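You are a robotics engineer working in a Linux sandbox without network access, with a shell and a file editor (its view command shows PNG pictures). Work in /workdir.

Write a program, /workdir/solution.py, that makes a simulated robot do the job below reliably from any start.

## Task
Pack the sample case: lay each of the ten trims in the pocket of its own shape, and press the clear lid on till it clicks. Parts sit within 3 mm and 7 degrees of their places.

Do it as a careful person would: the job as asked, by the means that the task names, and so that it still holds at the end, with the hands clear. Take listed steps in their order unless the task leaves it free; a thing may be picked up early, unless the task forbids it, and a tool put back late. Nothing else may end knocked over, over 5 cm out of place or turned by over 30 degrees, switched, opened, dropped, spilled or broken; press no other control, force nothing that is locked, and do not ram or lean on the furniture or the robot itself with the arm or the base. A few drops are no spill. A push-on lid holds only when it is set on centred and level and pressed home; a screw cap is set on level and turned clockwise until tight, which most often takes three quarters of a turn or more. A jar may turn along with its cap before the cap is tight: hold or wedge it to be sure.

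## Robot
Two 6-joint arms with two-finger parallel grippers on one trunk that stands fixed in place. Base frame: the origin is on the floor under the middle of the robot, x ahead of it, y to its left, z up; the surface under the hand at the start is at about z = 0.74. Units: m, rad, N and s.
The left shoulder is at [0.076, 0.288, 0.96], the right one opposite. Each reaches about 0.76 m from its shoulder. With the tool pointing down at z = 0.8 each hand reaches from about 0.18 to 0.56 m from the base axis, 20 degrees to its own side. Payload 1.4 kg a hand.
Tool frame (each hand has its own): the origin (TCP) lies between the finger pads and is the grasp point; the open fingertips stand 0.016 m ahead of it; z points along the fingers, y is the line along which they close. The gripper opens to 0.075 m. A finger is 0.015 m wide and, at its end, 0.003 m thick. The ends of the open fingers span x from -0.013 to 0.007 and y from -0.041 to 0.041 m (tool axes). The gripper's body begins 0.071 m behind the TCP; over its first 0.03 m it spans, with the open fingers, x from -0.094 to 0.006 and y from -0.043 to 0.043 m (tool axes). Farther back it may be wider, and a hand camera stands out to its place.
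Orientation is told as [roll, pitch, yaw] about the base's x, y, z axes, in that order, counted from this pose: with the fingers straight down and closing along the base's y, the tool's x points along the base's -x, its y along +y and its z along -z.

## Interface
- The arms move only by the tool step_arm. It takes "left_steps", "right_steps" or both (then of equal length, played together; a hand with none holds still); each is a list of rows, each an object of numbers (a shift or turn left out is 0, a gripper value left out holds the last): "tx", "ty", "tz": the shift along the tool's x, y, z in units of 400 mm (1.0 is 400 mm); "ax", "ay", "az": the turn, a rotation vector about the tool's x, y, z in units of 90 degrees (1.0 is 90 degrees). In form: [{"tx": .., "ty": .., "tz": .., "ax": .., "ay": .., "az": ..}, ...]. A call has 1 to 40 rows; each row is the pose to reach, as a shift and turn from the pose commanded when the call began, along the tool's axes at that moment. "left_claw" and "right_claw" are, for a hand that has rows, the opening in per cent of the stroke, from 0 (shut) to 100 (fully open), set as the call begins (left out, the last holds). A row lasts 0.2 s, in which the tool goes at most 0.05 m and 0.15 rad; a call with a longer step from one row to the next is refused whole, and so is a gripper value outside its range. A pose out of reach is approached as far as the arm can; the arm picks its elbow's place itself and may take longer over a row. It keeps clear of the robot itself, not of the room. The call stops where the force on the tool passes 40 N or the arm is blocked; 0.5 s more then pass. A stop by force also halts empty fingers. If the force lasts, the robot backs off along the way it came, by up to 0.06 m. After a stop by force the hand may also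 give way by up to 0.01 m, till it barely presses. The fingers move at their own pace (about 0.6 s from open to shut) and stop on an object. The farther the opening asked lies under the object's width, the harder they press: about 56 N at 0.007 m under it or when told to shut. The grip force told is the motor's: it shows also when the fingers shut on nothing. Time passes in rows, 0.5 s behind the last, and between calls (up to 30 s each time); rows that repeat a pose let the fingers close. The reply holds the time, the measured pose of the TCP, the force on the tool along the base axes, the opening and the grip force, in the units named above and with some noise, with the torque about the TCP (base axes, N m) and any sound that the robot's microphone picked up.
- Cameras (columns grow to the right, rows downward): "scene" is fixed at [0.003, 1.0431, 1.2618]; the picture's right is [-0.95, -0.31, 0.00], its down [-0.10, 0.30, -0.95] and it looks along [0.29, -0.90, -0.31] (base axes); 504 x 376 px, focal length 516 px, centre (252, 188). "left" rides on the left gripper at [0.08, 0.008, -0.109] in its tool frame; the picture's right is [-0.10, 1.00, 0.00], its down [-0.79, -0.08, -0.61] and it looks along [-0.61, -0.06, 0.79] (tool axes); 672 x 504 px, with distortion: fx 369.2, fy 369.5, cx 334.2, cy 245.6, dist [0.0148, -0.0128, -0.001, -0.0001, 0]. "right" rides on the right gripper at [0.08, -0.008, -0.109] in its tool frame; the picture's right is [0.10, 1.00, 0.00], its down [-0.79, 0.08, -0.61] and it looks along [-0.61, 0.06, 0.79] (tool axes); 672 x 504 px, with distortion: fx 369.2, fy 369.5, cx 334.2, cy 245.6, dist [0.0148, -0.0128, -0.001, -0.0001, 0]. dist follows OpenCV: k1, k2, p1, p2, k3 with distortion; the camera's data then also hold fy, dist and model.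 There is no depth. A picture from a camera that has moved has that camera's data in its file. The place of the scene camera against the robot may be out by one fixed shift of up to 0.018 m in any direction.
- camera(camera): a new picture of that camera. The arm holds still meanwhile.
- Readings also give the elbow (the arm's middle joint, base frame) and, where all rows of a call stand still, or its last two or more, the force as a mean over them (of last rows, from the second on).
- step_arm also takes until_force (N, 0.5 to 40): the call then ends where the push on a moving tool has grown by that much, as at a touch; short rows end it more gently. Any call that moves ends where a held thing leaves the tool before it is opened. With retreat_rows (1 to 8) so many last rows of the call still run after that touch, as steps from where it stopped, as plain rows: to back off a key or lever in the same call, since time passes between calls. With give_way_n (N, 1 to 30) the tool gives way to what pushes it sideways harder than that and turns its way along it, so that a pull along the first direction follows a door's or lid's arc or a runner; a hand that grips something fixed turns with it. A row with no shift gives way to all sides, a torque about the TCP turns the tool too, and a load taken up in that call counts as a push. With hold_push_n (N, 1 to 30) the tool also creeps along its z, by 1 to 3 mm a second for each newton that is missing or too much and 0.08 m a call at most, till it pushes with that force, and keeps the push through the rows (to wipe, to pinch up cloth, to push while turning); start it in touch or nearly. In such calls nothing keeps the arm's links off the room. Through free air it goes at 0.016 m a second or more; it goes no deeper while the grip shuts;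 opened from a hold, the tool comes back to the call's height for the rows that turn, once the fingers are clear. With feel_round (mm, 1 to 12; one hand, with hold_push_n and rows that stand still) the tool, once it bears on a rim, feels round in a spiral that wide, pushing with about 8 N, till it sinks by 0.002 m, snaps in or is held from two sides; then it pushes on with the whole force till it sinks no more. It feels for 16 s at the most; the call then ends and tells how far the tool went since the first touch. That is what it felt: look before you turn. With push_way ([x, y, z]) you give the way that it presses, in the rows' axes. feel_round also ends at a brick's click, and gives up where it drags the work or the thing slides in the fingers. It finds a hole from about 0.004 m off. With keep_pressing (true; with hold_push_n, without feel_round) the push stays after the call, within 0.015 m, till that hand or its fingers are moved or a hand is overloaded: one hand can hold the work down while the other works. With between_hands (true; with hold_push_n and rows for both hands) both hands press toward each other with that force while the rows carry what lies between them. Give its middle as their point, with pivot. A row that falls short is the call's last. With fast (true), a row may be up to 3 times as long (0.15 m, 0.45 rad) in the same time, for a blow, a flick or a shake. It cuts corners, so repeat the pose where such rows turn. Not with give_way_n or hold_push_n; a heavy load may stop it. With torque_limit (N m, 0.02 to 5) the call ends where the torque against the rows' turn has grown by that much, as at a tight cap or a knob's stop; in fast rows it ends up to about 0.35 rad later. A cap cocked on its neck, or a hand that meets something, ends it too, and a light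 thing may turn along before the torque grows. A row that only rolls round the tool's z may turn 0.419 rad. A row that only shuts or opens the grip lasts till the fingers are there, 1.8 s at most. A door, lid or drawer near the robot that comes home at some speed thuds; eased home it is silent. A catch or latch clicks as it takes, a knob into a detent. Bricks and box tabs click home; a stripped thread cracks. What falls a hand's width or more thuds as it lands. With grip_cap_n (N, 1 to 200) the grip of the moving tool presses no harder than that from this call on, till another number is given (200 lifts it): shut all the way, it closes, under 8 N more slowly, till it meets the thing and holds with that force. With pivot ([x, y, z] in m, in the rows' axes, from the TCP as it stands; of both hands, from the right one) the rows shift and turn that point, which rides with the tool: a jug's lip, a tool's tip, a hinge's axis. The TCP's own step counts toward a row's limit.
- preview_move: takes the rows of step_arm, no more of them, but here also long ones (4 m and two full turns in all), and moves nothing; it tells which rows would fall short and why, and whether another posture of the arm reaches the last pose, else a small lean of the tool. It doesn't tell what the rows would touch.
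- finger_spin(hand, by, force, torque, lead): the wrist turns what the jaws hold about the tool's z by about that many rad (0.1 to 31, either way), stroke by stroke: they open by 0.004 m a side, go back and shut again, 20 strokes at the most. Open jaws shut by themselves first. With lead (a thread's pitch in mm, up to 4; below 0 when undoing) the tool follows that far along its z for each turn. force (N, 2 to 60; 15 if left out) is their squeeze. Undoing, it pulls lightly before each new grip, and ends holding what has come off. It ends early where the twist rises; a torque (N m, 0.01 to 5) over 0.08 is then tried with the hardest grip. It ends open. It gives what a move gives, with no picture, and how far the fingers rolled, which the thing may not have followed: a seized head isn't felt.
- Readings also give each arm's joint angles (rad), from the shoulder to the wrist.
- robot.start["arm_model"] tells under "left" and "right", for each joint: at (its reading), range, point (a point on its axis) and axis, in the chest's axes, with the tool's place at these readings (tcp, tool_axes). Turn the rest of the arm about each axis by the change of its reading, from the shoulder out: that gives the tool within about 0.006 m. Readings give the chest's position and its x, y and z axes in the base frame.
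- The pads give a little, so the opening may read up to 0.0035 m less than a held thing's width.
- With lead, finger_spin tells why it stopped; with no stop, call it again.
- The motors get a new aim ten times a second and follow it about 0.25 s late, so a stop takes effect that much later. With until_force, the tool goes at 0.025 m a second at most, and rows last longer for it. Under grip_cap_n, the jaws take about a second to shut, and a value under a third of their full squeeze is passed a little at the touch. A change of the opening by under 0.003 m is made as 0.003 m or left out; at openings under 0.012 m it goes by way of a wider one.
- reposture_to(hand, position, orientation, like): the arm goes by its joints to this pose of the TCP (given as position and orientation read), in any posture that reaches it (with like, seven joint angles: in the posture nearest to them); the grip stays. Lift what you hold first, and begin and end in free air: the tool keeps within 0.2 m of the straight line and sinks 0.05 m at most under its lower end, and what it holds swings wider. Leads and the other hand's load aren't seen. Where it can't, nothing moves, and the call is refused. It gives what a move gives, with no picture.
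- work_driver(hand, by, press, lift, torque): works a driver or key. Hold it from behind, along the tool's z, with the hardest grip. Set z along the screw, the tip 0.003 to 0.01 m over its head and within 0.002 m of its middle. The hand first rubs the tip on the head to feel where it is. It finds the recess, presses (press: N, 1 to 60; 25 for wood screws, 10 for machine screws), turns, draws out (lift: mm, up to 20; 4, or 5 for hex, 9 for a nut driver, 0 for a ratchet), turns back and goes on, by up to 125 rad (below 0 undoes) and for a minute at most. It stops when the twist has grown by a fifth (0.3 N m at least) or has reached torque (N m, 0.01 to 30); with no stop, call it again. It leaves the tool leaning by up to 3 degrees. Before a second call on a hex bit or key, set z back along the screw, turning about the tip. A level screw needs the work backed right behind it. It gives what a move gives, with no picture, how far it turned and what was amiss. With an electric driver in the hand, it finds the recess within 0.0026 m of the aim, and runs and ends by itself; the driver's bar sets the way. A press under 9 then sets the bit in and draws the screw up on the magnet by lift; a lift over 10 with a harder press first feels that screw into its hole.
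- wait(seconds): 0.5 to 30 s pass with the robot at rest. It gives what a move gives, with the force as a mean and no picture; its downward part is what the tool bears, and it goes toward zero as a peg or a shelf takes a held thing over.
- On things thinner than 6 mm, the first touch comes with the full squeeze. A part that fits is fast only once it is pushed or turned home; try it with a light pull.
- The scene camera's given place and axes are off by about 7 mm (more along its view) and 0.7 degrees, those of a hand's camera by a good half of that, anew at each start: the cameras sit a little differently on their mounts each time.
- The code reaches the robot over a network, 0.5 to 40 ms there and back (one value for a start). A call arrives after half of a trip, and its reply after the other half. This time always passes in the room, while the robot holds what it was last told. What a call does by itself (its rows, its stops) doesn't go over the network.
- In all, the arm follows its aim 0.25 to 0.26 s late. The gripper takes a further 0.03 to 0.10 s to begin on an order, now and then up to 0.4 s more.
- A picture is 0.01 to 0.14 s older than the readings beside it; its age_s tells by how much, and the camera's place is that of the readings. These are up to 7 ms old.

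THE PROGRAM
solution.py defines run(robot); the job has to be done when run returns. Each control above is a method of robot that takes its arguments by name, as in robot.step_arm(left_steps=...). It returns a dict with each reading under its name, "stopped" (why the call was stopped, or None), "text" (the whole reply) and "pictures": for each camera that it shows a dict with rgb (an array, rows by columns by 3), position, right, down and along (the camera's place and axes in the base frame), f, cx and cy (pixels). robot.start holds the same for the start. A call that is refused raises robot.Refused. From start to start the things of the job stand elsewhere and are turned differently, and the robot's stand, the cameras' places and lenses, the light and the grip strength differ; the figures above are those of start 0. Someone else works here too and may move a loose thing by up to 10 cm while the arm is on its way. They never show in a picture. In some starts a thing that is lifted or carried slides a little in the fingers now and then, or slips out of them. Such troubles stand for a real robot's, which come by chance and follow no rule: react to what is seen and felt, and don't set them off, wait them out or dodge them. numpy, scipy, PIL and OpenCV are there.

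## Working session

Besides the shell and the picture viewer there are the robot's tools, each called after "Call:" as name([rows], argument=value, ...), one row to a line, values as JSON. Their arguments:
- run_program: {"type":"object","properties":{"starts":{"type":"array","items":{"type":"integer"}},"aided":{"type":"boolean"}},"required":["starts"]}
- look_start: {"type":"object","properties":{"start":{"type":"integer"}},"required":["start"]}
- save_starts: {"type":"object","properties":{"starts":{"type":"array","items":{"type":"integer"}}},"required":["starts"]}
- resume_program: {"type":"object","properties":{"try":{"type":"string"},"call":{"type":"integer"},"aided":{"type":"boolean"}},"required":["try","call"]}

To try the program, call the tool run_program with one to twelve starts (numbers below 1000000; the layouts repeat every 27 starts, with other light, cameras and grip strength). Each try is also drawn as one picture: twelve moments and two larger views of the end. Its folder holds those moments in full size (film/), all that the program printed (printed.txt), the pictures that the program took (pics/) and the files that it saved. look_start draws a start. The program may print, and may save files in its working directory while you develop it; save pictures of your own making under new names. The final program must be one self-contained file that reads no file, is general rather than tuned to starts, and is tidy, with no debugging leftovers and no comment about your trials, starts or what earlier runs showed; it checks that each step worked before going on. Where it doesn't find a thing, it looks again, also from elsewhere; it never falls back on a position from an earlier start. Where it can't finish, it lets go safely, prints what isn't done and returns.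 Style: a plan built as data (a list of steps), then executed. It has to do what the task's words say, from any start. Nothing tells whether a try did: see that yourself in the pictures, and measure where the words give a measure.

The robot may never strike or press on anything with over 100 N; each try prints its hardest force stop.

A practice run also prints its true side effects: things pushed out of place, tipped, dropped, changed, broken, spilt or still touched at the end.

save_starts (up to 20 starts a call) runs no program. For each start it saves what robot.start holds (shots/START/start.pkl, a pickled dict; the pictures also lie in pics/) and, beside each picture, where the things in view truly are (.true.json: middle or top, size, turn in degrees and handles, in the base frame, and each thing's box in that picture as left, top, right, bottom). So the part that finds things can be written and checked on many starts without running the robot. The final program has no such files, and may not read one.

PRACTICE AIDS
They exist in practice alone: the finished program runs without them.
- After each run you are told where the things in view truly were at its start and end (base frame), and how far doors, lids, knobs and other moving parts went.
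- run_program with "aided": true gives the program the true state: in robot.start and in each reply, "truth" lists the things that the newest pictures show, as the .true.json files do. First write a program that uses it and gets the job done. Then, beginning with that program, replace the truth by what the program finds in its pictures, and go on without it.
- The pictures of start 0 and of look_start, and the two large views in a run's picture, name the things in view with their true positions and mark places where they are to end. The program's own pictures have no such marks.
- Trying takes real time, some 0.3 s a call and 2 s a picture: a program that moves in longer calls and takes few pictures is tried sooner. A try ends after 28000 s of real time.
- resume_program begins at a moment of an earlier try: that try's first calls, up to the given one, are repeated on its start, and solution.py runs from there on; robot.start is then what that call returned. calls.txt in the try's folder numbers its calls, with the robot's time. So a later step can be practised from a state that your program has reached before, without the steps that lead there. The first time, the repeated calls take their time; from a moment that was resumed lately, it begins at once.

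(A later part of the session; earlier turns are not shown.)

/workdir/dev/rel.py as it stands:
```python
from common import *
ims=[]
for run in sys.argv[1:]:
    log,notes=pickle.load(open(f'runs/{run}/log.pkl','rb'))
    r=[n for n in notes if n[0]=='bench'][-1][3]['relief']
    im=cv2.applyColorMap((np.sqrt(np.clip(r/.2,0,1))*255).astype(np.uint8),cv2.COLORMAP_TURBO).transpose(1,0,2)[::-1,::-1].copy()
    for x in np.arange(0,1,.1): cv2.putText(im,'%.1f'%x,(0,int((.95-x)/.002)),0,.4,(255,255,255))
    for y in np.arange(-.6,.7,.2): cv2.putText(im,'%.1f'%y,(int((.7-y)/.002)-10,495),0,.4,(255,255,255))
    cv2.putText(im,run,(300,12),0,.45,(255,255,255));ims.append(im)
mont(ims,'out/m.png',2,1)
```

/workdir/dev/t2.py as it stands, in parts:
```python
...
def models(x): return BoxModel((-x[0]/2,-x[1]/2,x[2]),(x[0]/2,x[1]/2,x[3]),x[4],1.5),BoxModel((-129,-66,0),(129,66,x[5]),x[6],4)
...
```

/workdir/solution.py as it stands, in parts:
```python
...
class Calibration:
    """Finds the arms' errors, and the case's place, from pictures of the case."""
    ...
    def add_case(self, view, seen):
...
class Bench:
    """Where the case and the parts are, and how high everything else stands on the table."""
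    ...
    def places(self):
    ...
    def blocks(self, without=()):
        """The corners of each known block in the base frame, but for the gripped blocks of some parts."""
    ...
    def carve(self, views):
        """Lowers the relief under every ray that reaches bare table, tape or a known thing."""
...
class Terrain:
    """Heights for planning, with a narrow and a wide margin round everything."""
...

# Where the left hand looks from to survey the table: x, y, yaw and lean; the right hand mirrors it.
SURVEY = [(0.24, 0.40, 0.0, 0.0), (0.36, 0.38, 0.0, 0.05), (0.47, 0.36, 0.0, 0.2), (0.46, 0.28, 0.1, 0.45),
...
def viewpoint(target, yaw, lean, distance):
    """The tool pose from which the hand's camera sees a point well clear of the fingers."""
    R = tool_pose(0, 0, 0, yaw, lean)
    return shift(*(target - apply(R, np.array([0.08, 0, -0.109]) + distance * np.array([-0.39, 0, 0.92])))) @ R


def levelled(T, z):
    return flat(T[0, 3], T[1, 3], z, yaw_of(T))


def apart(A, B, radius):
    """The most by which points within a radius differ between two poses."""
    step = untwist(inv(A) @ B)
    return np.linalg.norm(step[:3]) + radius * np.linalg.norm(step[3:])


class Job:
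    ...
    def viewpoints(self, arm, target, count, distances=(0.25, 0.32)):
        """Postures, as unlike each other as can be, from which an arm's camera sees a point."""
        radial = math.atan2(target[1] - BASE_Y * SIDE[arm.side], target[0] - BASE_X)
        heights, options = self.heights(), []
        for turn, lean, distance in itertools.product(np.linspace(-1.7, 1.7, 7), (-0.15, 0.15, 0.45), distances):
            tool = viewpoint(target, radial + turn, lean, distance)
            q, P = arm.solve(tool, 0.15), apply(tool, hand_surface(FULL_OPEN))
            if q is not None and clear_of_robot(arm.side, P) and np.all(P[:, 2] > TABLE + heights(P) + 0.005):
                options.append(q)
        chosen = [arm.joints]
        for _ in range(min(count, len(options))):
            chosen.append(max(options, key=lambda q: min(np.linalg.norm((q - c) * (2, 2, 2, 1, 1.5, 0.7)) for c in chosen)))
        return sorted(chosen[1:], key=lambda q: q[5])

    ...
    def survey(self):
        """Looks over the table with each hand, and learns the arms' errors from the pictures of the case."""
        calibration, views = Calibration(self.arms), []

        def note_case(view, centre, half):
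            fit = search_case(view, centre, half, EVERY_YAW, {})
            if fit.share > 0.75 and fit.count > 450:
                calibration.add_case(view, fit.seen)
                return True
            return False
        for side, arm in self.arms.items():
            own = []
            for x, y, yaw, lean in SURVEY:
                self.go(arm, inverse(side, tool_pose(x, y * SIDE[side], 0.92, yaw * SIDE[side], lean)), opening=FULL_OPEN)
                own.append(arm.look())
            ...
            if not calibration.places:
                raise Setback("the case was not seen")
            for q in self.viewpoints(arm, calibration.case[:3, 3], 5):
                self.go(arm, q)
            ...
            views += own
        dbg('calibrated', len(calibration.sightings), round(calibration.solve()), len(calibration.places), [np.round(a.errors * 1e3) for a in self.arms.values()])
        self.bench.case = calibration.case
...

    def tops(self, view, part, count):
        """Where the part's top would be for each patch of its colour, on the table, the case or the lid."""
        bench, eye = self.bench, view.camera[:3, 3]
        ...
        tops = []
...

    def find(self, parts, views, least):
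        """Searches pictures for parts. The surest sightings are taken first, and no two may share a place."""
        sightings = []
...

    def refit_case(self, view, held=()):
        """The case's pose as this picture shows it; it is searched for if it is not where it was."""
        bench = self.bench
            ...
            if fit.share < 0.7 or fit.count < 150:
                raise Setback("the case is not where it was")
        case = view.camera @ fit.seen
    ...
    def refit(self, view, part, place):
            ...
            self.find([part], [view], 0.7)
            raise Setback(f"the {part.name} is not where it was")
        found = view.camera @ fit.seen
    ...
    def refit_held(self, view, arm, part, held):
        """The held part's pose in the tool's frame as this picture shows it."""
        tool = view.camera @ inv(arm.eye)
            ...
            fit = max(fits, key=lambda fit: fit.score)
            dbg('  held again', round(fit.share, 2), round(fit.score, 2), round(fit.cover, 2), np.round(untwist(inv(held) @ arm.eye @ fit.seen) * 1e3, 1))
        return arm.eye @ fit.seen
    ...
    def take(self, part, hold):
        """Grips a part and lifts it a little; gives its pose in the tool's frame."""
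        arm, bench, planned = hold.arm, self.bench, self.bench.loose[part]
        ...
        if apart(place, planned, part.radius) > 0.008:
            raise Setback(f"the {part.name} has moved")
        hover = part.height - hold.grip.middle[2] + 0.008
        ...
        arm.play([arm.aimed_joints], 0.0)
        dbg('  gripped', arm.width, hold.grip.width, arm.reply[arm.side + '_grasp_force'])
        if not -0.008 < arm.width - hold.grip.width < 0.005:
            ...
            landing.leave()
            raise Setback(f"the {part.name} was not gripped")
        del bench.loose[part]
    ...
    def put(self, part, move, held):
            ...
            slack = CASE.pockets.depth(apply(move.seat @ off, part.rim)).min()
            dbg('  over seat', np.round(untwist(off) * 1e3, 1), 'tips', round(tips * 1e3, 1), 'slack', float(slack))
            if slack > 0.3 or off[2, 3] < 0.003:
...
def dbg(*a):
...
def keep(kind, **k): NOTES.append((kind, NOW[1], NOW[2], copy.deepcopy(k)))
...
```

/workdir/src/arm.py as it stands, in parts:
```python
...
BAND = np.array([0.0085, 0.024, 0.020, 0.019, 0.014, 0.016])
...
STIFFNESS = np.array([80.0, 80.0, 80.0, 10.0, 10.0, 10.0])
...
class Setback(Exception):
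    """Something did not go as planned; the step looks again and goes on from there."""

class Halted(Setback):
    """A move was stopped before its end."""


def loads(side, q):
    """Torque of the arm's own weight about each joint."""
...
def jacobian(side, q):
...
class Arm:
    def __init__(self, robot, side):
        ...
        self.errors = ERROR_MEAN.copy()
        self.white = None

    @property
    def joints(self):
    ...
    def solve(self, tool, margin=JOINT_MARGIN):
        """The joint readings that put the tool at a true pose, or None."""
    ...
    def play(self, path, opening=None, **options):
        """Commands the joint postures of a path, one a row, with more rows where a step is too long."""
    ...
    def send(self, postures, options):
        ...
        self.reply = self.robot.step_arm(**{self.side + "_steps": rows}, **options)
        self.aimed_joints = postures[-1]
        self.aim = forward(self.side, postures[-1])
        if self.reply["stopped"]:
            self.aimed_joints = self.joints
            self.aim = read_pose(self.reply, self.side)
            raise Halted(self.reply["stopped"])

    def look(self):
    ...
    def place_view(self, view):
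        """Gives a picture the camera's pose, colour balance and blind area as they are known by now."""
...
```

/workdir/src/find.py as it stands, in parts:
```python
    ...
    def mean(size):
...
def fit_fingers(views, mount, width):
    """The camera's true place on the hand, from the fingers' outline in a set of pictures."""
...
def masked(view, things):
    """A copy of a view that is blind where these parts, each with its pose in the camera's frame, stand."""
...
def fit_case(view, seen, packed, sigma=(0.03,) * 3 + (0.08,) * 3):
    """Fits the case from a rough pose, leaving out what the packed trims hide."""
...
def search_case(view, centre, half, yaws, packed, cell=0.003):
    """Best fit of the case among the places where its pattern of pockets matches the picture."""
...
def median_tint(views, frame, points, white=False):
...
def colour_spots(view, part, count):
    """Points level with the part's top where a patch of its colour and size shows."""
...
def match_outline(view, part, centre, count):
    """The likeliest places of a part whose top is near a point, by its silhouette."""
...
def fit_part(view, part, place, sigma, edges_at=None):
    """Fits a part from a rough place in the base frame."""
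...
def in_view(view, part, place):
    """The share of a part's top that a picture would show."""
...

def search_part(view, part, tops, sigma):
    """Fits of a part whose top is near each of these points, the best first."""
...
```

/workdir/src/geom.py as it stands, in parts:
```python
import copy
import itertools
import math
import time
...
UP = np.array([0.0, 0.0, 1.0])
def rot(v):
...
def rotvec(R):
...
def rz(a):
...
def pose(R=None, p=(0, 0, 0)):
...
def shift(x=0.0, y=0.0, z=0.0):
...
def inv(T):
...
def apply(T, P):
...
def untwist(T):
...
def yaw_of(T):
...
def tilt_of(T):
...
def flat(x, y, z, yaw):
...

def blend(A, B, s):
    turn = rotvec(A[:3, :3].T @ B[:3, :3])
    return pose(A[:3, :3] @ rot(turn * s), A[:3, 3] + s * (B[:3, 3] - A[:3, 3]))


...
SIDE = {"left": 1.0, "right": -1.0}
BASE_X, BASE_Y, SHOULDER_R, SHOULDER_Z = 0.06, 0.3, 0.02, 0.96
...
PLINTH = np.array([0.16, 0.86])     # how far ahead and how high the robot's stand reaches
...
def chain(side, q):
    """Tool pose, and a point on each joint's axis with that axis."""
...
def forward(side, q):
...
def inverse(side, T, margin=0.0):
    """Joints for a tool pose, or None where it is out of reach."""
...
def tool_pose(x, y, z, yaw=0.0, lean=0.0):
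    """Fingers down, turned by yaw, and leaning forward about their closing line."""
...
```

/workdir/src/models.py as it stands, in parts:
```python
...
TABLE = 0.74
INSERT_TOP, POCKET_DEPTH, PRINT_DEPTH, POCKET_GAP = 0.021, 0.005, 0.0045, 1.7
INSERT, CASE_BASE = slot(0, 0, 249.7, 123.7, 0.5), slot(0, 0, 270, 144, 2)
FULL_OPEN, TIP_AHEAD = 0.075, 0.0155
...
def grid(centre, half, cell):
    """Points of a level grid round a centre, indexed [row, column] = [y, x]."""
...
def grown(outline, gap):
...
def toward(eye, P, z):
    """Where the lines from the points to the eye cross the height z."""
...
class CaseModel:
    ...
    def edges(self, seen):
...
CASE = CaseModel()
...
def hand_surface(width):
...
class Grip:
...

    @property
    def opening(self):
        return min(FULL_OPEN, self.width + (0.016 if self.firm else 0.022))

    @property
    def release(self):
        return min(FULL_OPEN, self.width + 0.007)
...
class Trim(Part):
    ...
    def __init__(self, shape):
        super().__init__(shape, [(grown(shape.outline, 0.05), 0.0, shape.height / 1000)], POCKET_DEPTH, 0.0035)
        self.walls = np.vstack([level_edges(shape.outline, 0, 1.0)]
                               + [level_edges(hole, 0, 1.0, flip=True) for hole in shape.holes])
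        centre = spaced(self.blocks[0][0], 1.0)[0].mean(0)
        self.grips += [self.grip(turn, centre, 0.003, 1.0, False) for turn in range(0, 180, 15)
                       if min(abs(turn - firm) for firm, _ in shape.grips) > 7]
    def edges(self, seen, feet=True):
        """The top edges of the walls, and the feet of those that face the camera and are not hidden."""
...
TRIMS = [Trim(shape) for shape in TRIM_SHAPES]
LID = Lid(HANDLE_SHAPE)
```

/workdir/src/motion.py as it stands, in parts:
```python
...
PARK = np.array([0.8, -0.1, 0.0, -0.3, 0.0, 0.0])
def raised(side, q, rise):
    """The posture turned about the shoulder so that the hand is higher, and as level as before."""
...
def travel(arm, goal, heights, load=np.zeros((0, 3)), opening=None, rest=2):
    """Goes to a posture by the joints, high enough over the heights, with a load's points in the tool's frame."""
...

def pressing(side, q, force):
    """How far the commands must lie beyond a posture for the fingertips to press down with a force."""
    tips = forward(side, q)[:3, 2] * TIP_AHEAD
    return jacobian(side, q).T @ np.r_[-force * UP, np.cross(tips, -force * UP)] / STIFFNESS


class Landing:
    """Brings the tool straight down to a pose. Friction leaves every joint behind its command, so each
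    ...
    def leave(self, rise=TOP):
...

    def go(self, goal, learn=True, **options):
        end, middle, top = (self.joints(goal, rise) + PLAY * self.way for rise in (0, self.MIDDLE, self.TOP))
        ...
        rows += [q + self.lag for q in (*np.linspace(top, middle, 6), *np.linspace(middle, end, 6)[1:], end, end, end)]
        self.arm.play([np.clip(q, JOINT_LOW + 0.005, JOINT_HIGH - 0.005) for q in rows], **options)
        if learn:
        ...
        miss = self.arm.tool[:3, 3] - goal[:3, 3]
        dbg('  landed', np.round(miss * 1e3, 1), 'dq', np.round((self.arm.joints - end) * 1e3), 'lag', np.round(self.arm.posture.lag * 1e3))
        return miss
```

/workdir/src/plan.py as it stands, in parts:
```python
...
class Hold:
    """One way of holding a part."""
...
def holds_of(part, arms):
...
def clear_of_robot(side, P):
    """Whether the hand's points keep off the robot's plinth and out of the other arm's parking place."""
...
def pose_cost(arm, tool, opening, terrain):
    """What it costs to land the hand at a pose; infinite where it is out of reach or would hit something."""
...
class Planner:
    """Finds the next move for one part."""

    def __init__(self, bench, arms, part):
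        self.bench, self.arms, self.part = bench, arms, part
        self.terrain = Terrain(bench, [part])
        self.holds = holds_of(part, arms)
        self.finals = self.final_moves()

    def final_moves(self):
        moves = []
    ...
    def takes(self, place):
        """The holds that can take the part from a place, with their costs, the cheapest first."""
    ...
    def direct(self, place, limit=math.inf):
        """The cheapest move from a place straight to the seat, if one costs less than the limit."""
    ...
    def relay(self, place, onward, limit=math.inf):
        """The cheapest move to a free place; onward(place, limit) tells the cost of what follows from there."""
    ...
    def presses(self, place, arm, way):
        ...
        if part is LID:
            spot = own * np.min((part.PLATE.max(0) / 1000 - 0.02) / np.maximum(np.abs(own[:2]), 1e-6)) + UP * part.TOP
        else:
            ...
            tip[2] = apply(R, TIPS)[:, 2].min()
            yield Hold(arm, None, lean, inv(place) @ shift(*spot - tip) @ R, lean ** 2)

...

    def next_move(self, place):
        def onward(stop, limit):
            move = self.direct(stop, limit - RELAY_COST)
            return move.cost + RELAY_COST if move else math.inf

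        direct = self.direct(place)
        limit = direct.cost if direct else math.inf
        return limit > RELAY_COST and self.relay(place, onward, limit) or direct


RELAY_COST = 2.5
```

View /workdir/out/m.png

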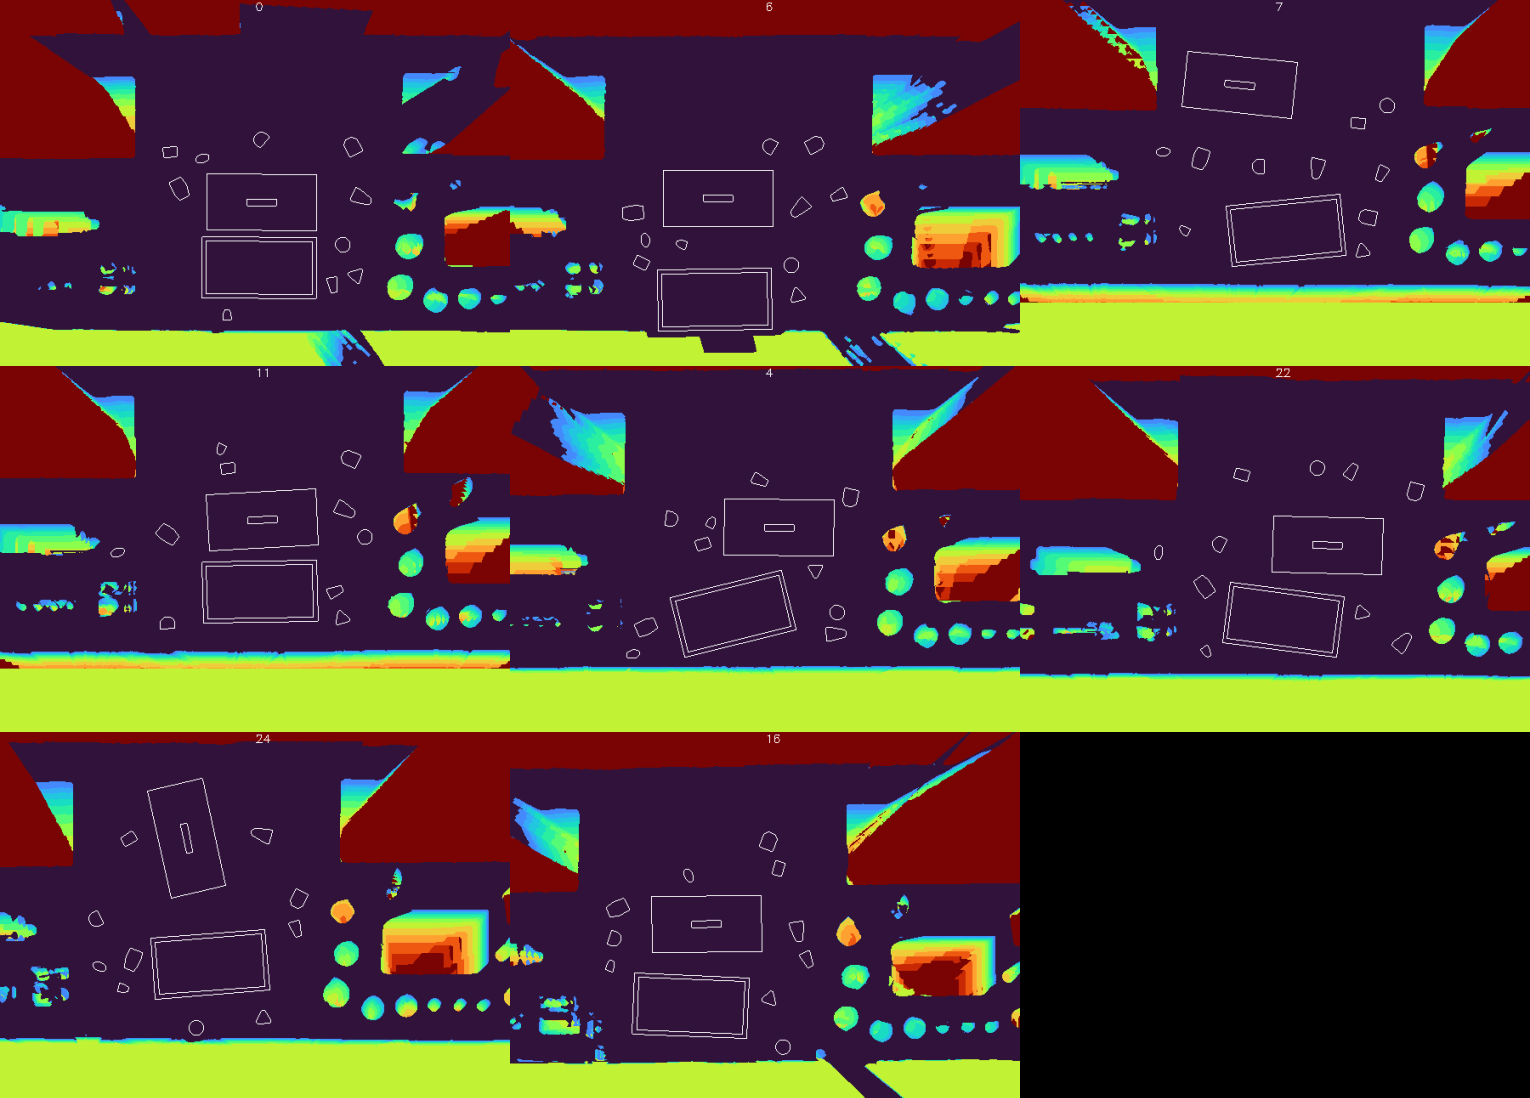

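```bash
cd /workdir; python - <<'E'
def sub(f,a,b):
    s=open(f).read(); assert s.count(a)==1,(f,a,s.count(a)); open(f,'w').write(s.replace(a,b))
# models: grip heights
sub('src/models.py','''        super().__init__(shape, [(grown(shape.outline, 0.05), 0.0, shape.height / 1000)], POCKET_DEPTH, 0.0035)
''','''        super().__init__(shape, [(grown(shape.outline, 0.05), 0.0, shape.height / 1000)], POCKET_DEPTH,
                         max(0.0042, shape.height / 1000 - 0.0075))
''')
sub('src/models.py','''        self.grips += [self.grip(turn, centre, 0.003, 1.0, False)''','''        self.grips += [self.grip(turn, point, POCKET_DEPTH + 0.0012, 1.0, True) for turn, point in shape.grips[::len(shape.grips) // 4 or 1]]
        self.grips += [self.grip(turn, centre, 0.003, 1.0, False)''')
sub('src/motion.py','''def pressing(side, q, force):
    """How far the commands must lie beyond a posture for the fingertips to press down with a force."""
    tips = forward(side, q)[:3, 2] * TIP_AHEAD
    return jacobian(side, q).T @ np.r_[-force * UP, np.cross(tips, -force * UP)] / STIFFNESS
''','''def pressing(side, q, force):
    """How far the commands must lie beyond a posture for the fingertips to exert a force."""
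    tips = forward(side, q)[:3, 2] * TIP_AHEAD
    return jacobian(side, q).T @ np.r_[force, np.cross(tips, force)] / STIFFNESS
''')
sub('src/motion.py','''    def go(self, goal, learn=True, **options):''','''    def go(self, goal, learn=True, opening=None):''')
sub('src/motion.py','for q in rows], **options)','for q in rows], opening)')
sub('src/motion.py','''        dbg('  landed',''','''        keep('landing', side=self.arm.side, goal=goal, end=end, top=top, way=self.way, lag=self.arm.posture.lag, q=self.arm.joints, miss=miss, learn=learn)
        dbg('  landed',''')
sub('src/motion.py','''        return miss
''','''        return miss

    def pull(self, start, way, force):
        """Presses down with the fingertips and draws them along a level way."""
        side, length = self.arm.side, np.linalg.norm(way)
        path = np.array([self.joints(shift(*way * s) @ start) for s in np.linspace(0, 1, 2 + int(length / 0.006))])
        lag = BAND * np.clip((path[-1] - path[0]) / 0.05, -1, 1)
        rows = [path[0] + pressing(side, path[0], -UP * force * s) for s in (0.4, 0.7, 1, 1, 1)]
        rows += [q + lag + pressing(side, q, force * (0.4 * way / length - UP)) for q in path]
        rows += [path[-1] + pressing(side, path[-1], -UP * force * s) for s in (0.7, 0.35, 0)]
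        self.arm.play(rows + [raised(side, path[-1], rise) for rise in (0.02, 0.04, 0.06, 0.08, 0.08)])

    def press(self, most):
        """Pushes straight down, harder by steps, till a click is heard or the force is too much; then eases off."""
        arm, start, depth = self.arm, self.arm.tool, 0.0
        while depth < 0.15 and not arm.clicked and arm.reply[arm.side + "_contact_force"][2] < most:
            depth += 0.012 if arm.reply[arm.side + "_contact_force"][2] < most - 12 else 0.006
            arm.play([self.joints(start, -depth) + self.lag] * 2)
            dbg('  press', depth, arm.reply[arm.side + "_contact_force"], arm.clicked)
        arm.play([self.joints(start, -depth * s) for s in (0.8, 0.6, 0.4, 0.2, 0, 0)])
''')
sub('src/arm.py','''        self.white = None
''','''        self.white = None
        self.clicked = False
''')
sub('src/arm.py','''        self.aimed_joints = postures[-1]
        self.aim = forward(self.side, postures[-1])
''','''        self.clicked |= any(sound in str(self.reply.get("heard")) for sound in ("snap", "click"))
        if self.reply.get("heard"): dbg('HEARD', self.reply["heard"])
        self.aimed_joints = postures[-1]
        self.aim = forward(self.side, postures[-1])
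''')
sub('src/arm.py','''        if self.reply["stopped"]:
''','''        if self.reply["stopped"] or "out of reach" in self.reply["text"]:
''')
sub('src/arm.py','''raise Halted(self.reply["stopped"])''','''raise Setback(self.reply["stopped"] or "the arm fell short")''')
sub('src/arm.py','''class Halted(Setback):
    """A move was stopped before its end."""


''','')
sub('src/arm.py','''    @property
    def posture(self):''','''    @property
    def holding(self):
        return self.width > 0.004 and self.reply[self.side + "_grasp_force"] > 10

    @property
    def posture(self):''')
# planner
s=open('src/plan.py').read()
s=s.replace('''    def __init__(self, bench, arms, part):
        self.bench, self.arms, self.part = bench, arms, part
        self.terrain = Terrain(bench, [part])
        self.holds = holds_of(part, arms)
''','''    def __init__(self, bench, arms, part, failed=()):
        self.bench, self.arms, self.part, self.failed = bench, arms, part, failed
        self.terrain = Terrain(bench, [part])
        self.holds = [self.marked(hold) for hold in holds_of(part, arms)]
''')
s=s.replace('''    def final_moves(self):''','''    def marked(self, hold):
        """A hold that is like one that has failed costs more."""
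        hold.cost += sum(other.arm is hold.arm and apart(other.tool, hold.tool, 1.0) < 0.2 for other in self.failed)
        return hold

    def final_moves(self):''')
s=s.replace('yield Hold(arm, None, lean, inv(place) @ shift(*spot - tip) @ R, lean ** 2)','yield self.marked(Hold(arm, None, lean, inv(place) @ shift(*spot - tip) @ R, lean ** 2))')
s=s.replace('part.PLATE.max(0) / 1000 - 0.02)','part.PLATE.max(0) / 1000 - 0.03)')
i=s.index('    def next_move(');
s=s[:i]+'''    def next_move(self, place):
        """Straight to the seat if that goes well; else by way of a place from which it does."""
        def onward(stop, limit):
            move = self.direct(stop, limit - RELAY_COST)
            return move.cost + RELAY_COST if move else math.inf

        move = self.direct(place)
        if not move or move.cost > RELAY_COST:
            move = self.relay(place, onward, move.cost if move else math.inf) or move
        effort = move.hold.cost + pose_cost(move.hold.arm, place @ move.hold.tool, move.hold.grip.opening,
                                            self.terrain) if move else math.inf
        if effort > DRAG_COST and place[2, 3] < TABLE + 0.005:
            move = self.drag(place, effort - DRAG_COST / 4) or move
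        return move

    def make_room(self, place, others):
        """A move that takes the part out of the hands' way to some other places."""
        lanes = []
        for other in others:
            base = (BASE_X, math.copysign(BASE_Y, other[1, 3]))
            heading = math.atan2(base[1] - other[1, 3], base[0] - other[0, 3])
            lanes.append(apply(flat(*other[:3, 3], heading), grid((0.07, 0, 0), (0.11, 0.06), 0.01).reshape(-1, 3)))
        lanes, half = np.vstack(lanes), np.abs(self.part.rim).max(0)[:2]

        def onward(stop, limit):
            blocked = np.all(np.abs(apply(inv(stop), lanes)[:, :2]) < half, 1).mean()
            move = self.direct(stop, limit - 100 * blocked)
            return move.cost + 100 * blocked if move else math.inf

        return self.relay(place, onward, onward(place, math.inf) - 1)
'''
s=s.replace('LEANS = ','RELAY_COST, DRAG_COST = 2.5, 2.0\nLEANS = ',1)
open('src/plan.py','w').write(s)
sub('src/geom.py','''def blend(A, B, s):
    turn = rotvec(A[:3, :3].T @ B[:3, :3])
    return pose(A[:3, :3] @ rot(turn * s), A[:3, 3] + s * (B[:3, 3] - A[:3, 3]))
''','''def levelled(T, z):
    return flat(T[0, 3], T[1, 3], z, yaw_of(T))


def apart(A, B, radius):
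    """The most by which points within a radius differ between two poses."""
    step = untwist(inv(A) @ B)
    return np.linalg.norm(step[:3]) + radius * np.linalg.norm(step[3:])
''')
E
cat > src/job.py <<'E'

# -------------------------------------------------------------------- the job

# Where the left hand looks from to survey the table: x, y, yaw and lean; the right hand mirrors it.
SURVEY = [(0.24, 0.40, 0.0, 0.0), (0.36, 0.38, 0.0, 0.05), (0.47, 0.36, 0.0, 0.2), (0.46, 0.28, 0.1, 0.45),
          (0.50, 0.10, 0.0, 0.45), (0.44, 0.10, 0.0, 0.15), (0.32, 0.10, 0.0, 0.0), (0.22, 0.08, 0.0, 0.0)]
EVERY_YAW = np.radians(np.arange(0, 360, 6))
# How far a thing is expected to be from where it was thought: along and about its x, y and z.
LYING, ASKEW = (0.004, 0.004, 0.0015, 0.01, 0.01, 0.15), (0.004, 0.004, 0.004, 0.15, 0.15, 0.15)
HELD, CASE_NEAR = (0.003, 0.003, 0.0015, 0.04, 0.04, 0.1), (0.004, 0.004, 0.0015, 0.006, 0.006, 0.02)
NO_LOAD = np.zeros((0, 3))


class Changed(Setback):
    """A thing is not where it was, through no fault of the move."""


class Stuck(Setback):
    """There is no way on for now."""


def viewpoint(target, yaw, lean, distance):
    """The tool pose from which the hand's camera sees a point well clear of the fingers."""
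    R = tool_pose(0, 0, 0, yaw, lean)
    return shift(*(target - apply(R, np.array([0.08, 0, -0.109]) + distance * np.array([-0.39, 0, 0.92])))) @ R


def leeway(place):
    return LYING if place[2, 3] < TABLE + 0.005 else ASKEW


def nearest_turn(part, found, place):
    """Of the poses that leave a part looking the same, the one most like a given one."""
    if len(part.shape.turns) > 2:
        return found @ pose(rz(yaw_of(inv(found) @ place)))
    return min((found @ pose(rz(math.radians(turn))) for turn in part.shape.turns), key=lambda T: apart(T, place, 1.0))


class Job:
    def __init__(self, robot):
        self.arms = {side: Arm(robot, side) for side in SIDE}
        self.bench = Bench()
        self.busy = set(self.arms.values())
        self.last_seen = {}
        self.failed = {part: [] for part in TRIMS + [LID]}
        self.case_lost = False

    # ---- moving about

    def heights(self):
        terrain = Terrain(self.bench) if self.bench.corners else None

        def heights(P):
            plinth = (PLINTH[1] - TABLE) * (P[:, 0] < PLINTH[0] + 0.025)
            return np.maximum(terrain.heights(P)[:, 3] if terrain else 0.11, plinth)

        return heights

    def park(self, arms):
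        for arm in self.busy & set(arms):
            travel(arm, PARK * (SIDE[arm.side], 1, 1, 1, 1, 1), self.heights(), rest=0)
            self.busy.discard(arm)

    def go(self, arm, q, load=NO_LOAD, opening=None):
        self.park(self.busy - {arm})
        self.busy.add(arm)
        travel(arm, q, self.heights(), load, opening)

    def back_off(self):
        """Lets go of whatever is still held and lifts the hands clear."""
        for arm in self.busy:
            if arm.holding:
                arm.play([arm.aimed_joints], arm.width + 0.009)
            rise = TABLE + 0.08 - arm.tool[2, 3]
            if rise > 0:
                arm.play([raised(arm.side, arm.joints, rise * s) for s in (0.25, 0.5, 0.75, 1, 1)])

    def viewpoints(self, arm, target, count, distances=(0.25, 0.32)):
        """Postures, as unlike each other as can be, from which an arm's camera sees a point."""
        radial = math.atan2(target[1] - BASE_Y * SIDE[arm.side], target[0] - BASE_X)
        heights, options = self.heights(), []
        for turn, lean, distance in itertools.product(np.linspace(-1.7, 1.7, 7), (-0.15, 0.15, 0.45), distances):
            tool = viewpoint(target, radial + turn, lean, distance)
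            q, P = arm.solve(tool, 0.15), apply(tool, hand_surface(FULL_OPEN))
            if q is not None and clear_of_robot(arm.side, P) and np.all(P[:, 2] > TABLE + heights(P) + 0.015):
                options.append(q)
        chosen = [arm.joints]
        for _ in range(min(count, len(options))):
            chosen.append(max(options, key=lambda q: min(np.linalg.norm((q - c) * (2, 2, 2, 1, 1.5, 0.7)) for c in chosen)))
        return sorted(chosen[1:], key=lambda q: q[5])

    def views_of(self, target, count, distances=(0.25, 0.32)):
        """Pictures of a point, from the nearer arm first."""
        for arm in sorted(self.arms.values(), key=lambda arm: -SIDE[arm.side] * target[1]):
            for q in self.viewpoints(arm, target, count, distances):
                self.go(arm, q, opening=FULL_OPEN)
                yield arm.look()

    def sweep(self, arm):
        """Pictures of an arm's side of the table."""
        for x, y, yaw, lean in SURVEY:
            tool = tool_pose(x, y * SIDE[arm.side], 0.92, yaw * SIDE[arm.side], lean)
            self.go(arm, inverse(arm.side, tool), opening=FULL_OPEN)
            yield arm.look()

    # ---- looking

    def survey(self):
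        """Looks over the table with each hand, and learns the arms' errors from the pictures of the case."""
        calibration, views = Calibration(self.arms), {}

        def note_case(view, centre, half):
            fit = search_case(view, centre, half, EVERY_YAW, {})
            if fit.share > 0.75 and fit.count > 450:
                calibration.add_case(view, fit.seen)
                view.case = calibration.case
                return True
            return False

        showing = {}
        for arm in self.arms.values():
            views[arm] = list(self.sweep(arm))
            arm.eye = fit_fingers(views[arm], arm.mount, arm.width)[0]
            showing[arm] = [view for view in views[arm] if note_case(arm.place_view(view), (0.38, 0.04), (0.22, 0.3))]
        if not calibration.places:
            raise Setback("the case was not seen")
        for arm in reversed(self.arms.values()):
            for q in self.viewpoints(arm, calibration.case[:3, 3], 5):
                self.go(arm, q)
                views[arm].append(arm.look())
                if note_case(views[arm][-1], calibration.case[:2, 3], (0.12, 0.12)):
                    showing[arm].append(views[arm][-1])
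        if min(map(len, showing.values())) < 3:
            raise Setback("the case was not seen often enough")
        points = grid((0, 0, 0), (0.12, 0.06), 0.002).reshape(-1, 3)
        for arm in self.arms.values():
            arm.white = median_tint(map(arm.place_view, showing[arm][-4:]), calibration.case, points[CASE.bright.depth(points) > 2])
        dbg('calibrated', len(calibration.sightings), round(calibration.solve()), len(calibration.places), [np.round(a.errors * 1e3) for a in self.arms.values()])
        self.bench.case = calibration.case
        views = [arm.place_view(view) for arm in views for view in views[arm]]
        self.find(TRIMS + [LID], views, 0.7)
        self.bench.carve(views)
        self.bench.corners = self.bench.blocks()
        keep('bench', relief=self.bench.relief, case=self.bench.case, loose={p.name: T for p, T in self.bench.loose.items()}, arms={s: (a.errors, a.eye, a.white) for s, a in self.arms.items()})

    def tops(self, view, part, count):
        """Where the part's top would be for each patch of its colour, on the table, the case or the lid."""
        bench, eye = self.bench, view.camera[:3, 3]
        supports = [(bench.case, CASE_BASE, -0.002)]
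        if LID in bench.loose and part is not LID:
            supports.append((bench.loose[LID], LID.PLATE, LID.TOP))
        tops = []
        for spot in colour_spots(view, part, count):
            for place, outline, level in supports:
                top = toward(eye, spot[None], place[2, 3] + level + part.height)[0]
                if np.all(np.abs(apply(inv(place), top)[:2]) < outline.max(0) / 1000 + (0.06 if part is LID else 0.0)):
                    tops.append(top)
            tops.append(spot)
        return tops

    def find(self, parts, views, least, spots=2):
        """Searches pictures for parts. The surest sightings are taken first, and no two may share a place."""
        sightings = []
        for part, view in itertools.product(parts, views):
            for top in self.tops(view, part, spots):
                fit = search_part(view, part, top, leeway(shift(*top - UP * part.height)))
                score = fit.score * min(1.0, fit.cover / (0.5 if part is LID else 0.85))
                if score > least:
                    sightings.append((score - 0.3 * np.linalg.norm(fit.seen[:3, 3]), part, view.camera @ fit.seen))
        found = set()
        for score, part, place in sorted(sightings, key=lambda sighting: -sighting[0]):
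            others = [other for thing, other in self.bench.places().items() if LID not in (thing, part) and thing is not part]
            if part not in found and all(np.linalg.norm((place - other)[:3, 3]) > 0.008 for other in others):
                found.add(part)
                self.bench.loose[part] = place
                dbg('found', part.name, score, place[:3, 3], round(math.degrees(yaw_of(place))), tilt_of(place))
        return found

    def lose(self, part, place):
        self.bench.loose.pop(part, None)
        self.bench.packed.pop(part, None)
        self.last_seen[part] = place[:3, 3]

    def locate(self, part):
        """Looks for a part where it was last, then in the case, then all over the table."""
        spots = [self.last_seen[part]] if part in self.last_seen else []
        near = [itertools.islice(self.views_of(spot, 3), 3) for spot in spots + [self.bench.case[:3, 3]]]
        for view in itertools.chain(*near, *map(self.sweep, self.arms.values())):
            if self.find([part], [view], 0.72, 4):
                return
        raise Stuck(f"the {part.name} was not found")

    def locate_case(self):
        for view in itertools.chain(self.views_of(self.bench.case[:3, 3], 3), *map(self.sweep, self.arms.values())):
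            with contextlib.suppress(Changed):
                return self.refit_case(view)
        raise Stuck("the case was not found")

    def refit_case(self, view, held=()):
        """The case's pose as this picture shows it; it is searched for if it is not where it was."""
        bench = self.bench
        view = masked(view, held)
        fit = fit_case(view, inv(view.camera) @ bench.case, bench.packed, CASE_NEAR)
        dbg('  case', round(fit.share, 2), fit.count, np.round(untwist(inv(bench.case) @ view.camera @ fit.seen) * 1e3, 1))
        if fit.share < 0.6 or fit.count < 90:
            fit = search_case(view, bench.case[:2, 3], (0.13, 0.13), EVERY_YAW, bench.packed)
            dbg('  case searched', round(fit.share, 2), fit.count, np.round(untwist(inv(bench.case) @ view.camera @ fit.seen) * 1e3, 1))
            if fit.share < 0.7 or fit.count < 150:
                self.case_lost = True
                raise Changed("the case is not where it was")
        case = view.camera @ fit.seen
        bench.case, self.case_lost = levelled(case, TABLE + INSERT_TOP), False
        return case

    def refit(self, view, part, place):
        """A loose part's pose as this picture shows it."""
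        fit = fit_part(view, part, place, leeway(place))
        if fit.share < 0.85:
            other = search_part(view, part, apply(place, (0, 0, part.height)), leeway(place))
            fit = other if other.share > fit.share + 0.03 and other.count > fit.count else fit
        dbg('  refit', part.name, round(fit.share, 2), round(fit.score, 2), round(fit.cover, 2), np.round(untwist(inv(place) @ view.camera @ fit.seen) * 1e3, 1))
        keep('refit', part=part.name, seen=fit.seen, share=fit.share, side=view.posture.side, camera=view.camera, width=view.width)
        if fit.share < 0.55 or fit.cover < 0.25:
            self.lose(part, place)
            self.find([part], [view], 0.72, 4)
            raise Changed(f"the {part.name} is not where it was")
        self.bench.loose[part] = nearest_turn(part, view.camera @ fit.seen, place)
        return self.bench.loose[part]

    def refit_held(self, view, arm, part, held):
        """The held part's pose in the tool's frame as this picture shows it."""
        place = view.camera @ inv(arm.eye) @ held
        fit = fit_part(view, part, place, HELD)
        dbg('  held', round(fit.share, 2), round(fit.score, 2), round(fit.cover, 2), np.round(untwist(inv(held) @ arm.eye @ fit.seen) * 1e3, 1))
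        if fit.share < 0.7:
            fits = [fit_part(view, part, place, ASKEW), search_part(view, part, apply(place, (0, 0, part.height)), ASKEW)]
            fit = max([fit] + fits, key=lambda other: other.share + 0.05 * (other is fit))
            dbg('  held again', round(fit.share, 2), round(fit.score, 2), round(fit.cover, 2), np.round(untwist(inv(held) @ arm.eye @ fit.seen) * 1e3, 1))
        keep('held', part=part.name, seen=fit.seen, share=fit.share, side=view.posture.side, camera=view.camera, width=view.width)
        if fit.share < 0.5:
            raise Setback(f"the {part.name} is not as it should be in the hand")
        return nearest_turn(part, arm.eye @ fit.seen, held)

    def check_seat(self, view, case, part, seat):
        """Judges from a picture whether a trim lies flat and square in its pocket, and notes where it is."""
        fit = fit_part(view, part, case @ seat, (0.002, 0.002, 0.003, 0.1, 0.1, 0.1), lambda seen: part.edges(seen, feet=False))
        found = inv(case) @ view.camera @ fit.seen
        ideal = nearest_turn(part, part.seats[0], found)
        off = untwist(inv(ideal) @ found)
        dbg('  seated', part.name, round(fit.share, 2), round(fit.cover, 2), np.round(off * 1e3, 1))
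        keep('seated', part=part.name, seen=fit.seen, share=fit.share, side=view.posture.side, camera=view.camera, width=view.width, case=case, off=off)
        if fit.share > 0.6 and np.hypot(*off[:2]) < 0.0028 and off[2] < 0.002 and np.hypot(*off[3:5]) < 0.1 and abs(off[5]) < 0.1:
            self.bench.loose.pop(part, None)
            self.bench.packed[part] = levelled(found, -POCKET_DEPTH)
            return True
        self.lose(part, case @ found)
        if fit.share > 0.6:
            self.bench.loose[part] = self.bench.case @ found
        return False

    # ---- handling

    def approach(self, part, hold, opening):
        """Brings the hand just over a part, looking on the way; gives the landing and the part's place."""
        arm, planned = hold.arm, self.bench.loose[part]
        landing = Landing(arm, planned @ hold.tool)
        self.go(arm, raised(arm.side, landing.joints(planned @ hold.tool), 0.075), opening=FULL_OPEN)
        place = self.refit(arm.look(), part, planned)
        if apart(place, planned, part.radius) > 0.012:
            raise Changed(f"the {part.name} has moved")
        landing.go(shift(z=0.009 + (part.height - hold.grip.middle[2] if hold.grip else 0)) @ place @ hold.tool, opening=opening)
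        near = self.refit(arm.look(), part, place)
        if apart(near, place, part.radius) > 0.012:
            raise Changed(f"the {part.name} has moved")
        return landing, near

    def drag(self, part, move):
        arm, way = move.hold.arm, (move.place - self.bench.loose[part])[:3, 3]
        landing, place = self.approach(part, move.hold, 0.03)
        landing.go(place @ move.hold.tool, opening=0.0)
        self.lose(part, move.place)
        landing.pull(place @ move.hold.tool, way, 7.0 if part is LID else 3.5)
        arm.play([arm.aimed_joints] * 2, FULL_OPEN)
        self.find([part], [arm.look()], 0.72, 4)
        dbg('  dragged', (self.bench.loose[part] - place)[:3, 3] if part in self.bench.loose else None, way)

    def take(self, part, hold):
        """Grips a part and lifts it a little; gives its pose in the tool's frame."""
        arm, grip = hold.arm, hold.grip
        landing, place = self.approach(part, hold, grip.opening)
        for _ in range(4):
            miss = landing.go(place @ hold.tool)
            if abs(miss[2]) < 0.0013 and np.linalg.norm(miss) < 0.0025:
                break
        held = inv(arm.tool) @ place
        held[1, 3] -= apply(held, grip.middle)[1]
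        self.lose(part, place)
        arm.play([arm.aimed_joints], 0.0)
        dbg('  gripped', arm.width, grip.width, arm.reply[arm.side + '_grasp_force'])
        if not -(0.004 if grip.firm else 0.012) < arm.width - grip.width < 0.005:
            arm.play([arm.aimed_joints], grip.opening)
            raise Setback(f"the {part.name} was not gripped")
        landing.leave()
        return held

    def over(self, part, hold, held, target):
        """Carries a part to above a place; gives the landing."""
        arm, tool = hold.arm, target @ inv(held)
        landing = Landing(arm, tool)
        self.go(arm, raised(arm.side, landing.joints(tool), 0.06), apply(held, part.rim))
        return landing

    def let_go(self, arm, landing):
        arm.play([arm.aimed_joints], arm.width + 0.009)
        landing.leave(0.045)
        arm.play([arm.aimed_joints], FULL_OPEN)
        return arm.look()

    def set_down(self, part, hold, held, place):
        """Lays the held part on the table."""
        arm = hold.arm
        landing = self.over(part, hold, held, place)
        with contextlib.suppress(Setback):
            held = self.refit_held(arm.look(), arm, part, held)
        tool = place @ inv(held)
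        if pose_cost(arm, shift(z=0.002) @ tool, arm.width, Terrain(self.bench)) == math.inf or arm.solve(tool) is None:
            tool = place @ hold.tool
            tool = shift(z=max(0.0, place[2, 3] - apply(tool @ held, part.rim)[:, 2].min())) @ tool
        landing.go(shift(z=0.015) @ tool)
        landing.go(tool)
        self.lose(part, place)
        self.refit(self.let_go(arm, landing), part, levelled(tool @ held, place[2, 3]))

    def seat(self, part, hold, held, seat):
        """Lowers the held part into its seat, till a picture shows that it is in; gives the landing."""
        arm, bench = hold.arm, self.bench
        clear = 0.026 if part is LID else 0.015

        def sight():
            nonlocal held
            view = arm.look()
            held = self.refit_held(view, arm, part, held)
            target = self.refit_case(view, [(part, inv(arm.eye) @ held)]) @ seat
            return target, inv(target) @ view.camera @ inv(arm.eye) @ held

        target, landing = None, None
        for _ in range(8):
            if target is None:
                target = bench.case @ seat
                if pose_cost(arm, shift(z=0.004) @ target @ inv(held), arm.width, Terrain(bench)) == math.inf:
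                    raise Setback(f"the {part.name} cannot be seated as it is held")
                landing = self.over(part, hold, held, target)
            else:
                landing.go(shift(z=clear) @ target @ inv(held))
                before, (target, _) = target, sight()
                if apart(before, target, 0.1) < 0.008:
                    tips = apply(inv(held), hand_surface(arm.width))[:, 2].min()
                    depth = 0.001 if part is LID else max(POCKET_DEPTH - tips - 0.0005, -0.0005)
                    landing.go(shift(z=depth) @ target @ inv(held), learn=False)
                    before, (target, off) = target, sight()
                    slack = CASE.pockets.depth(apply(seat @ off, part.rim)).min()
                    dbg('  over seat', np.round(untwist(off) * 1e3, 1), 'tips', round(tips * 1e3, 1), 'slack', float(slack))
                    keep('over', part=part.name, off=off, tips=tips, slack=slack)
                    if part is LID:
                        if off[2, 3] < 0.005 and np.hypot(*off[:2, 3]) < 0.003:
                            return landing
                    elif slack > -0.3 and off[2, 3] < 0.0035 and abs(yaw_of(off)) < 0.06:
                        return landing
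                    continue
                target = None
                continue
            before, (target, _) = target, sight()
            if apart(before, target, 0.1) > 0.012:
                target = None
        raise Setback(f"the {part.name} does not go into its seat")

    def deliver(self, part, move, held):
        arm, bench = move.hold.arm, self.bench
        arm.clicked = False
        landing = self.seat(part, move.hold, held, move.seat)
        if part is LID:
            landing.press(34)
        self.lose(part, bench.case @ move.seat)
        bench.packed[part] = move.seat
        view = self.let_go(arm, landing)
        case = self.refit_case(view)
        if part is not LID:
            if not self.check_seat(view, case, part, move.seat):
                raise Setback(f"the {part.name} does not lie in its pocket")
            return
        fit = fit_part(view, LID, case @ move.seat, ASKEW)
        dbg('  lid', fit.share, np.round(untwist(inv(case @ move.seat) @ view.camera @ fit.seen) * 1e3, 1), arm.clicked)
        if not arm.clicked:
            self.lose(LID, case)
            raise Setback("the lid did not click")

    def carry_out(self, part, move):
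        """Makes one move. Where it fails, what is still held goes back to where it was taken from."""
        hold, origin = move.hold, self.bench.loose[part]
        dbg('MOVE', part.name, hold.arm.side, round(math.degrees(hold.lean)), 'drag' if hold.grip is None else (round(math.degrees(hold.grip.turn)), 'firm' if hold.grip.firm else 'loose', 'relay' if move.seat is None else 'direct'), move.cost)
        held = None
        try:
            if hold.grip is None:
                self.drag(part, move)
                return
            held = self.take(part, hold)
            if move.seat is None:
                self.set_down(part, hold, held, move.place)
            else:
                self.deliver(part, move, held)
        except Setback as setback:
            dbg('SETBACK', setback)
            if not isinstance(setback, Changed):
                self.failed[part].append(hold)
            if held is not None and hold.arm.holding:
                self.set_down(part, hold, held, origin)
            elif part not in self.bench.places():
                self.last_seen[part] = hold.arm.tool[:3, 3] * (1, 1, 0) + TABLE * UP
            raise

    # ---- the steps

    def pack(self, part):
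        """Brings a part into its seat, by as many moves as that takes."""
        bench = self.bench
        for _ in range(6):
            if self.case_lost:
                self.locate_case()
            if part not in bench.places():
                self.locate(part)
            if part in bench.packed:
                return
            move = Planner(bench, self.arms.values(), part, self.failed[part]).next_move(bench.loose[part])
            if move is None:
                raise Stuck(f"the {part.name} cannot be reached")
            self.carry_out(part, move)
        if part not in bench.packed:
            raise Stuck(f"the {part.name} took too many moves")

    def make_room(self):
        """Moves the lid aside if it lies in the way to the trims that are left."""
        bench = self.bench
        left = [place for part, place in bench.loose.items() if part is not LID]
        if left and LID in bench.loose:
            move = Planner(bench, self.arms.values(), LID, self.failed[LID]).make_room(bench.loose[LID], left)
            if move:
                self.carry_out(LID, move)

    def inspect(self):
        """Looks at the packed trims once more, each from where it shows well."""
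        bench = self.bench
        unchecked = {part: 2 for part in bench.packed}
        for view in itertools.islice(self.views_of(bench.case[:3, 3], 4, (0.2, 0.25)), 6):
            case = self.refit_case(view)
            for part in [part for part in unchecked if unchecked[part] and part in bench.packed]:
                if in_view(view, part, case @ bench.packed[part]) > 0.95:
                    unchecked[part] -= 1
                    self.check_seat(view, case, part, bench.packed[part])
            if not any(unchecked[part] for part in bench.packed):
                break


# ------------------------------------------------------------------- the plan


@dataclass
class Step:
    title: str
    action: object      # does the step, or raises a Setback
    tries: int = 4


def reach_to(place):
    return math.hypot(place[0, 3] - BASE_X, abs(place[1, 3]) - BASE_Y)


def make_plan(job, first):
    """The steps that are still to do, as far as they can be told from what is known."""
    bench = job.bench
    if not bench.corners:
        return [Step("survey the table", job.survey, 2)]
    left = [trim for trim in TRIMS if trim not in bench.packed]
    if not left:
        return [Step("press the lid on", functools.partial(job.pack, LID), 6)]
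    left.sort(key=lambda trim: reach_to(bench.loose[trim]) if trim in bench.loose else 0.0)
    return ([] if first else [Step("move the lid out of the way", job.make_room)]) + [
        *(Step(f"lay the {trim.name} in its pocket", functools.partial(job.pack, trim)) for trim in left),
        Step("check the pockets", job.inspect)]


def execute(job, plan):
    for step in plan:
        for _ in range(step.tries):
            try:
                step.action()
                break
            except Setback as setback:
                print(f"{step.title}: {setback}")
                dbg('FAILED', step.title, setback)
                with contextlib.suppress(Setback):
                    job.back_off()
                if isinstance(setback, Stuck):
                    break


def run(robot):
    job = Job(robot)
    for round_ in range(6):
        execute(job, make_plan(job, round_ < 2))
        if LID in job.bench.packed:
            break
    job.park(job.arms.values())
    undone = [part.name for part in TRIMS + [LID] if part not in job.bench.packed]
    print("not done: " + ", ".join(undone) if undone else "the case is packed and closed")
E
python - <<'E'
def sub(f,a,b):
    s=open(f).read(); assert s.count(a)==1,(f,a,s.count(a)); open(f,'w').write(s.replace(a,b))
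sub('/workdir/src/geom.py','import copy\nimport itertools\n','import contextlib\nimport copy\nimport functools\nimport itertools\n')
s=open('/workdir/src/find.py').read()
i=s.index('def search_part(')
s=s[:i]+'''def search_part(view, part, top, sigma):
    """The best fit of a part whose top is near a point."""
    return max((fit_part(view, part, place, sigma) for place in match_outline(view, part, top, 3)),
               key=lambda fit: fit.score)
'''
open('/workdir/src/find.py','w').write(s)
E
dev/build.sh; wc -l solution.py
```

```text
built
1949 solution.py
```

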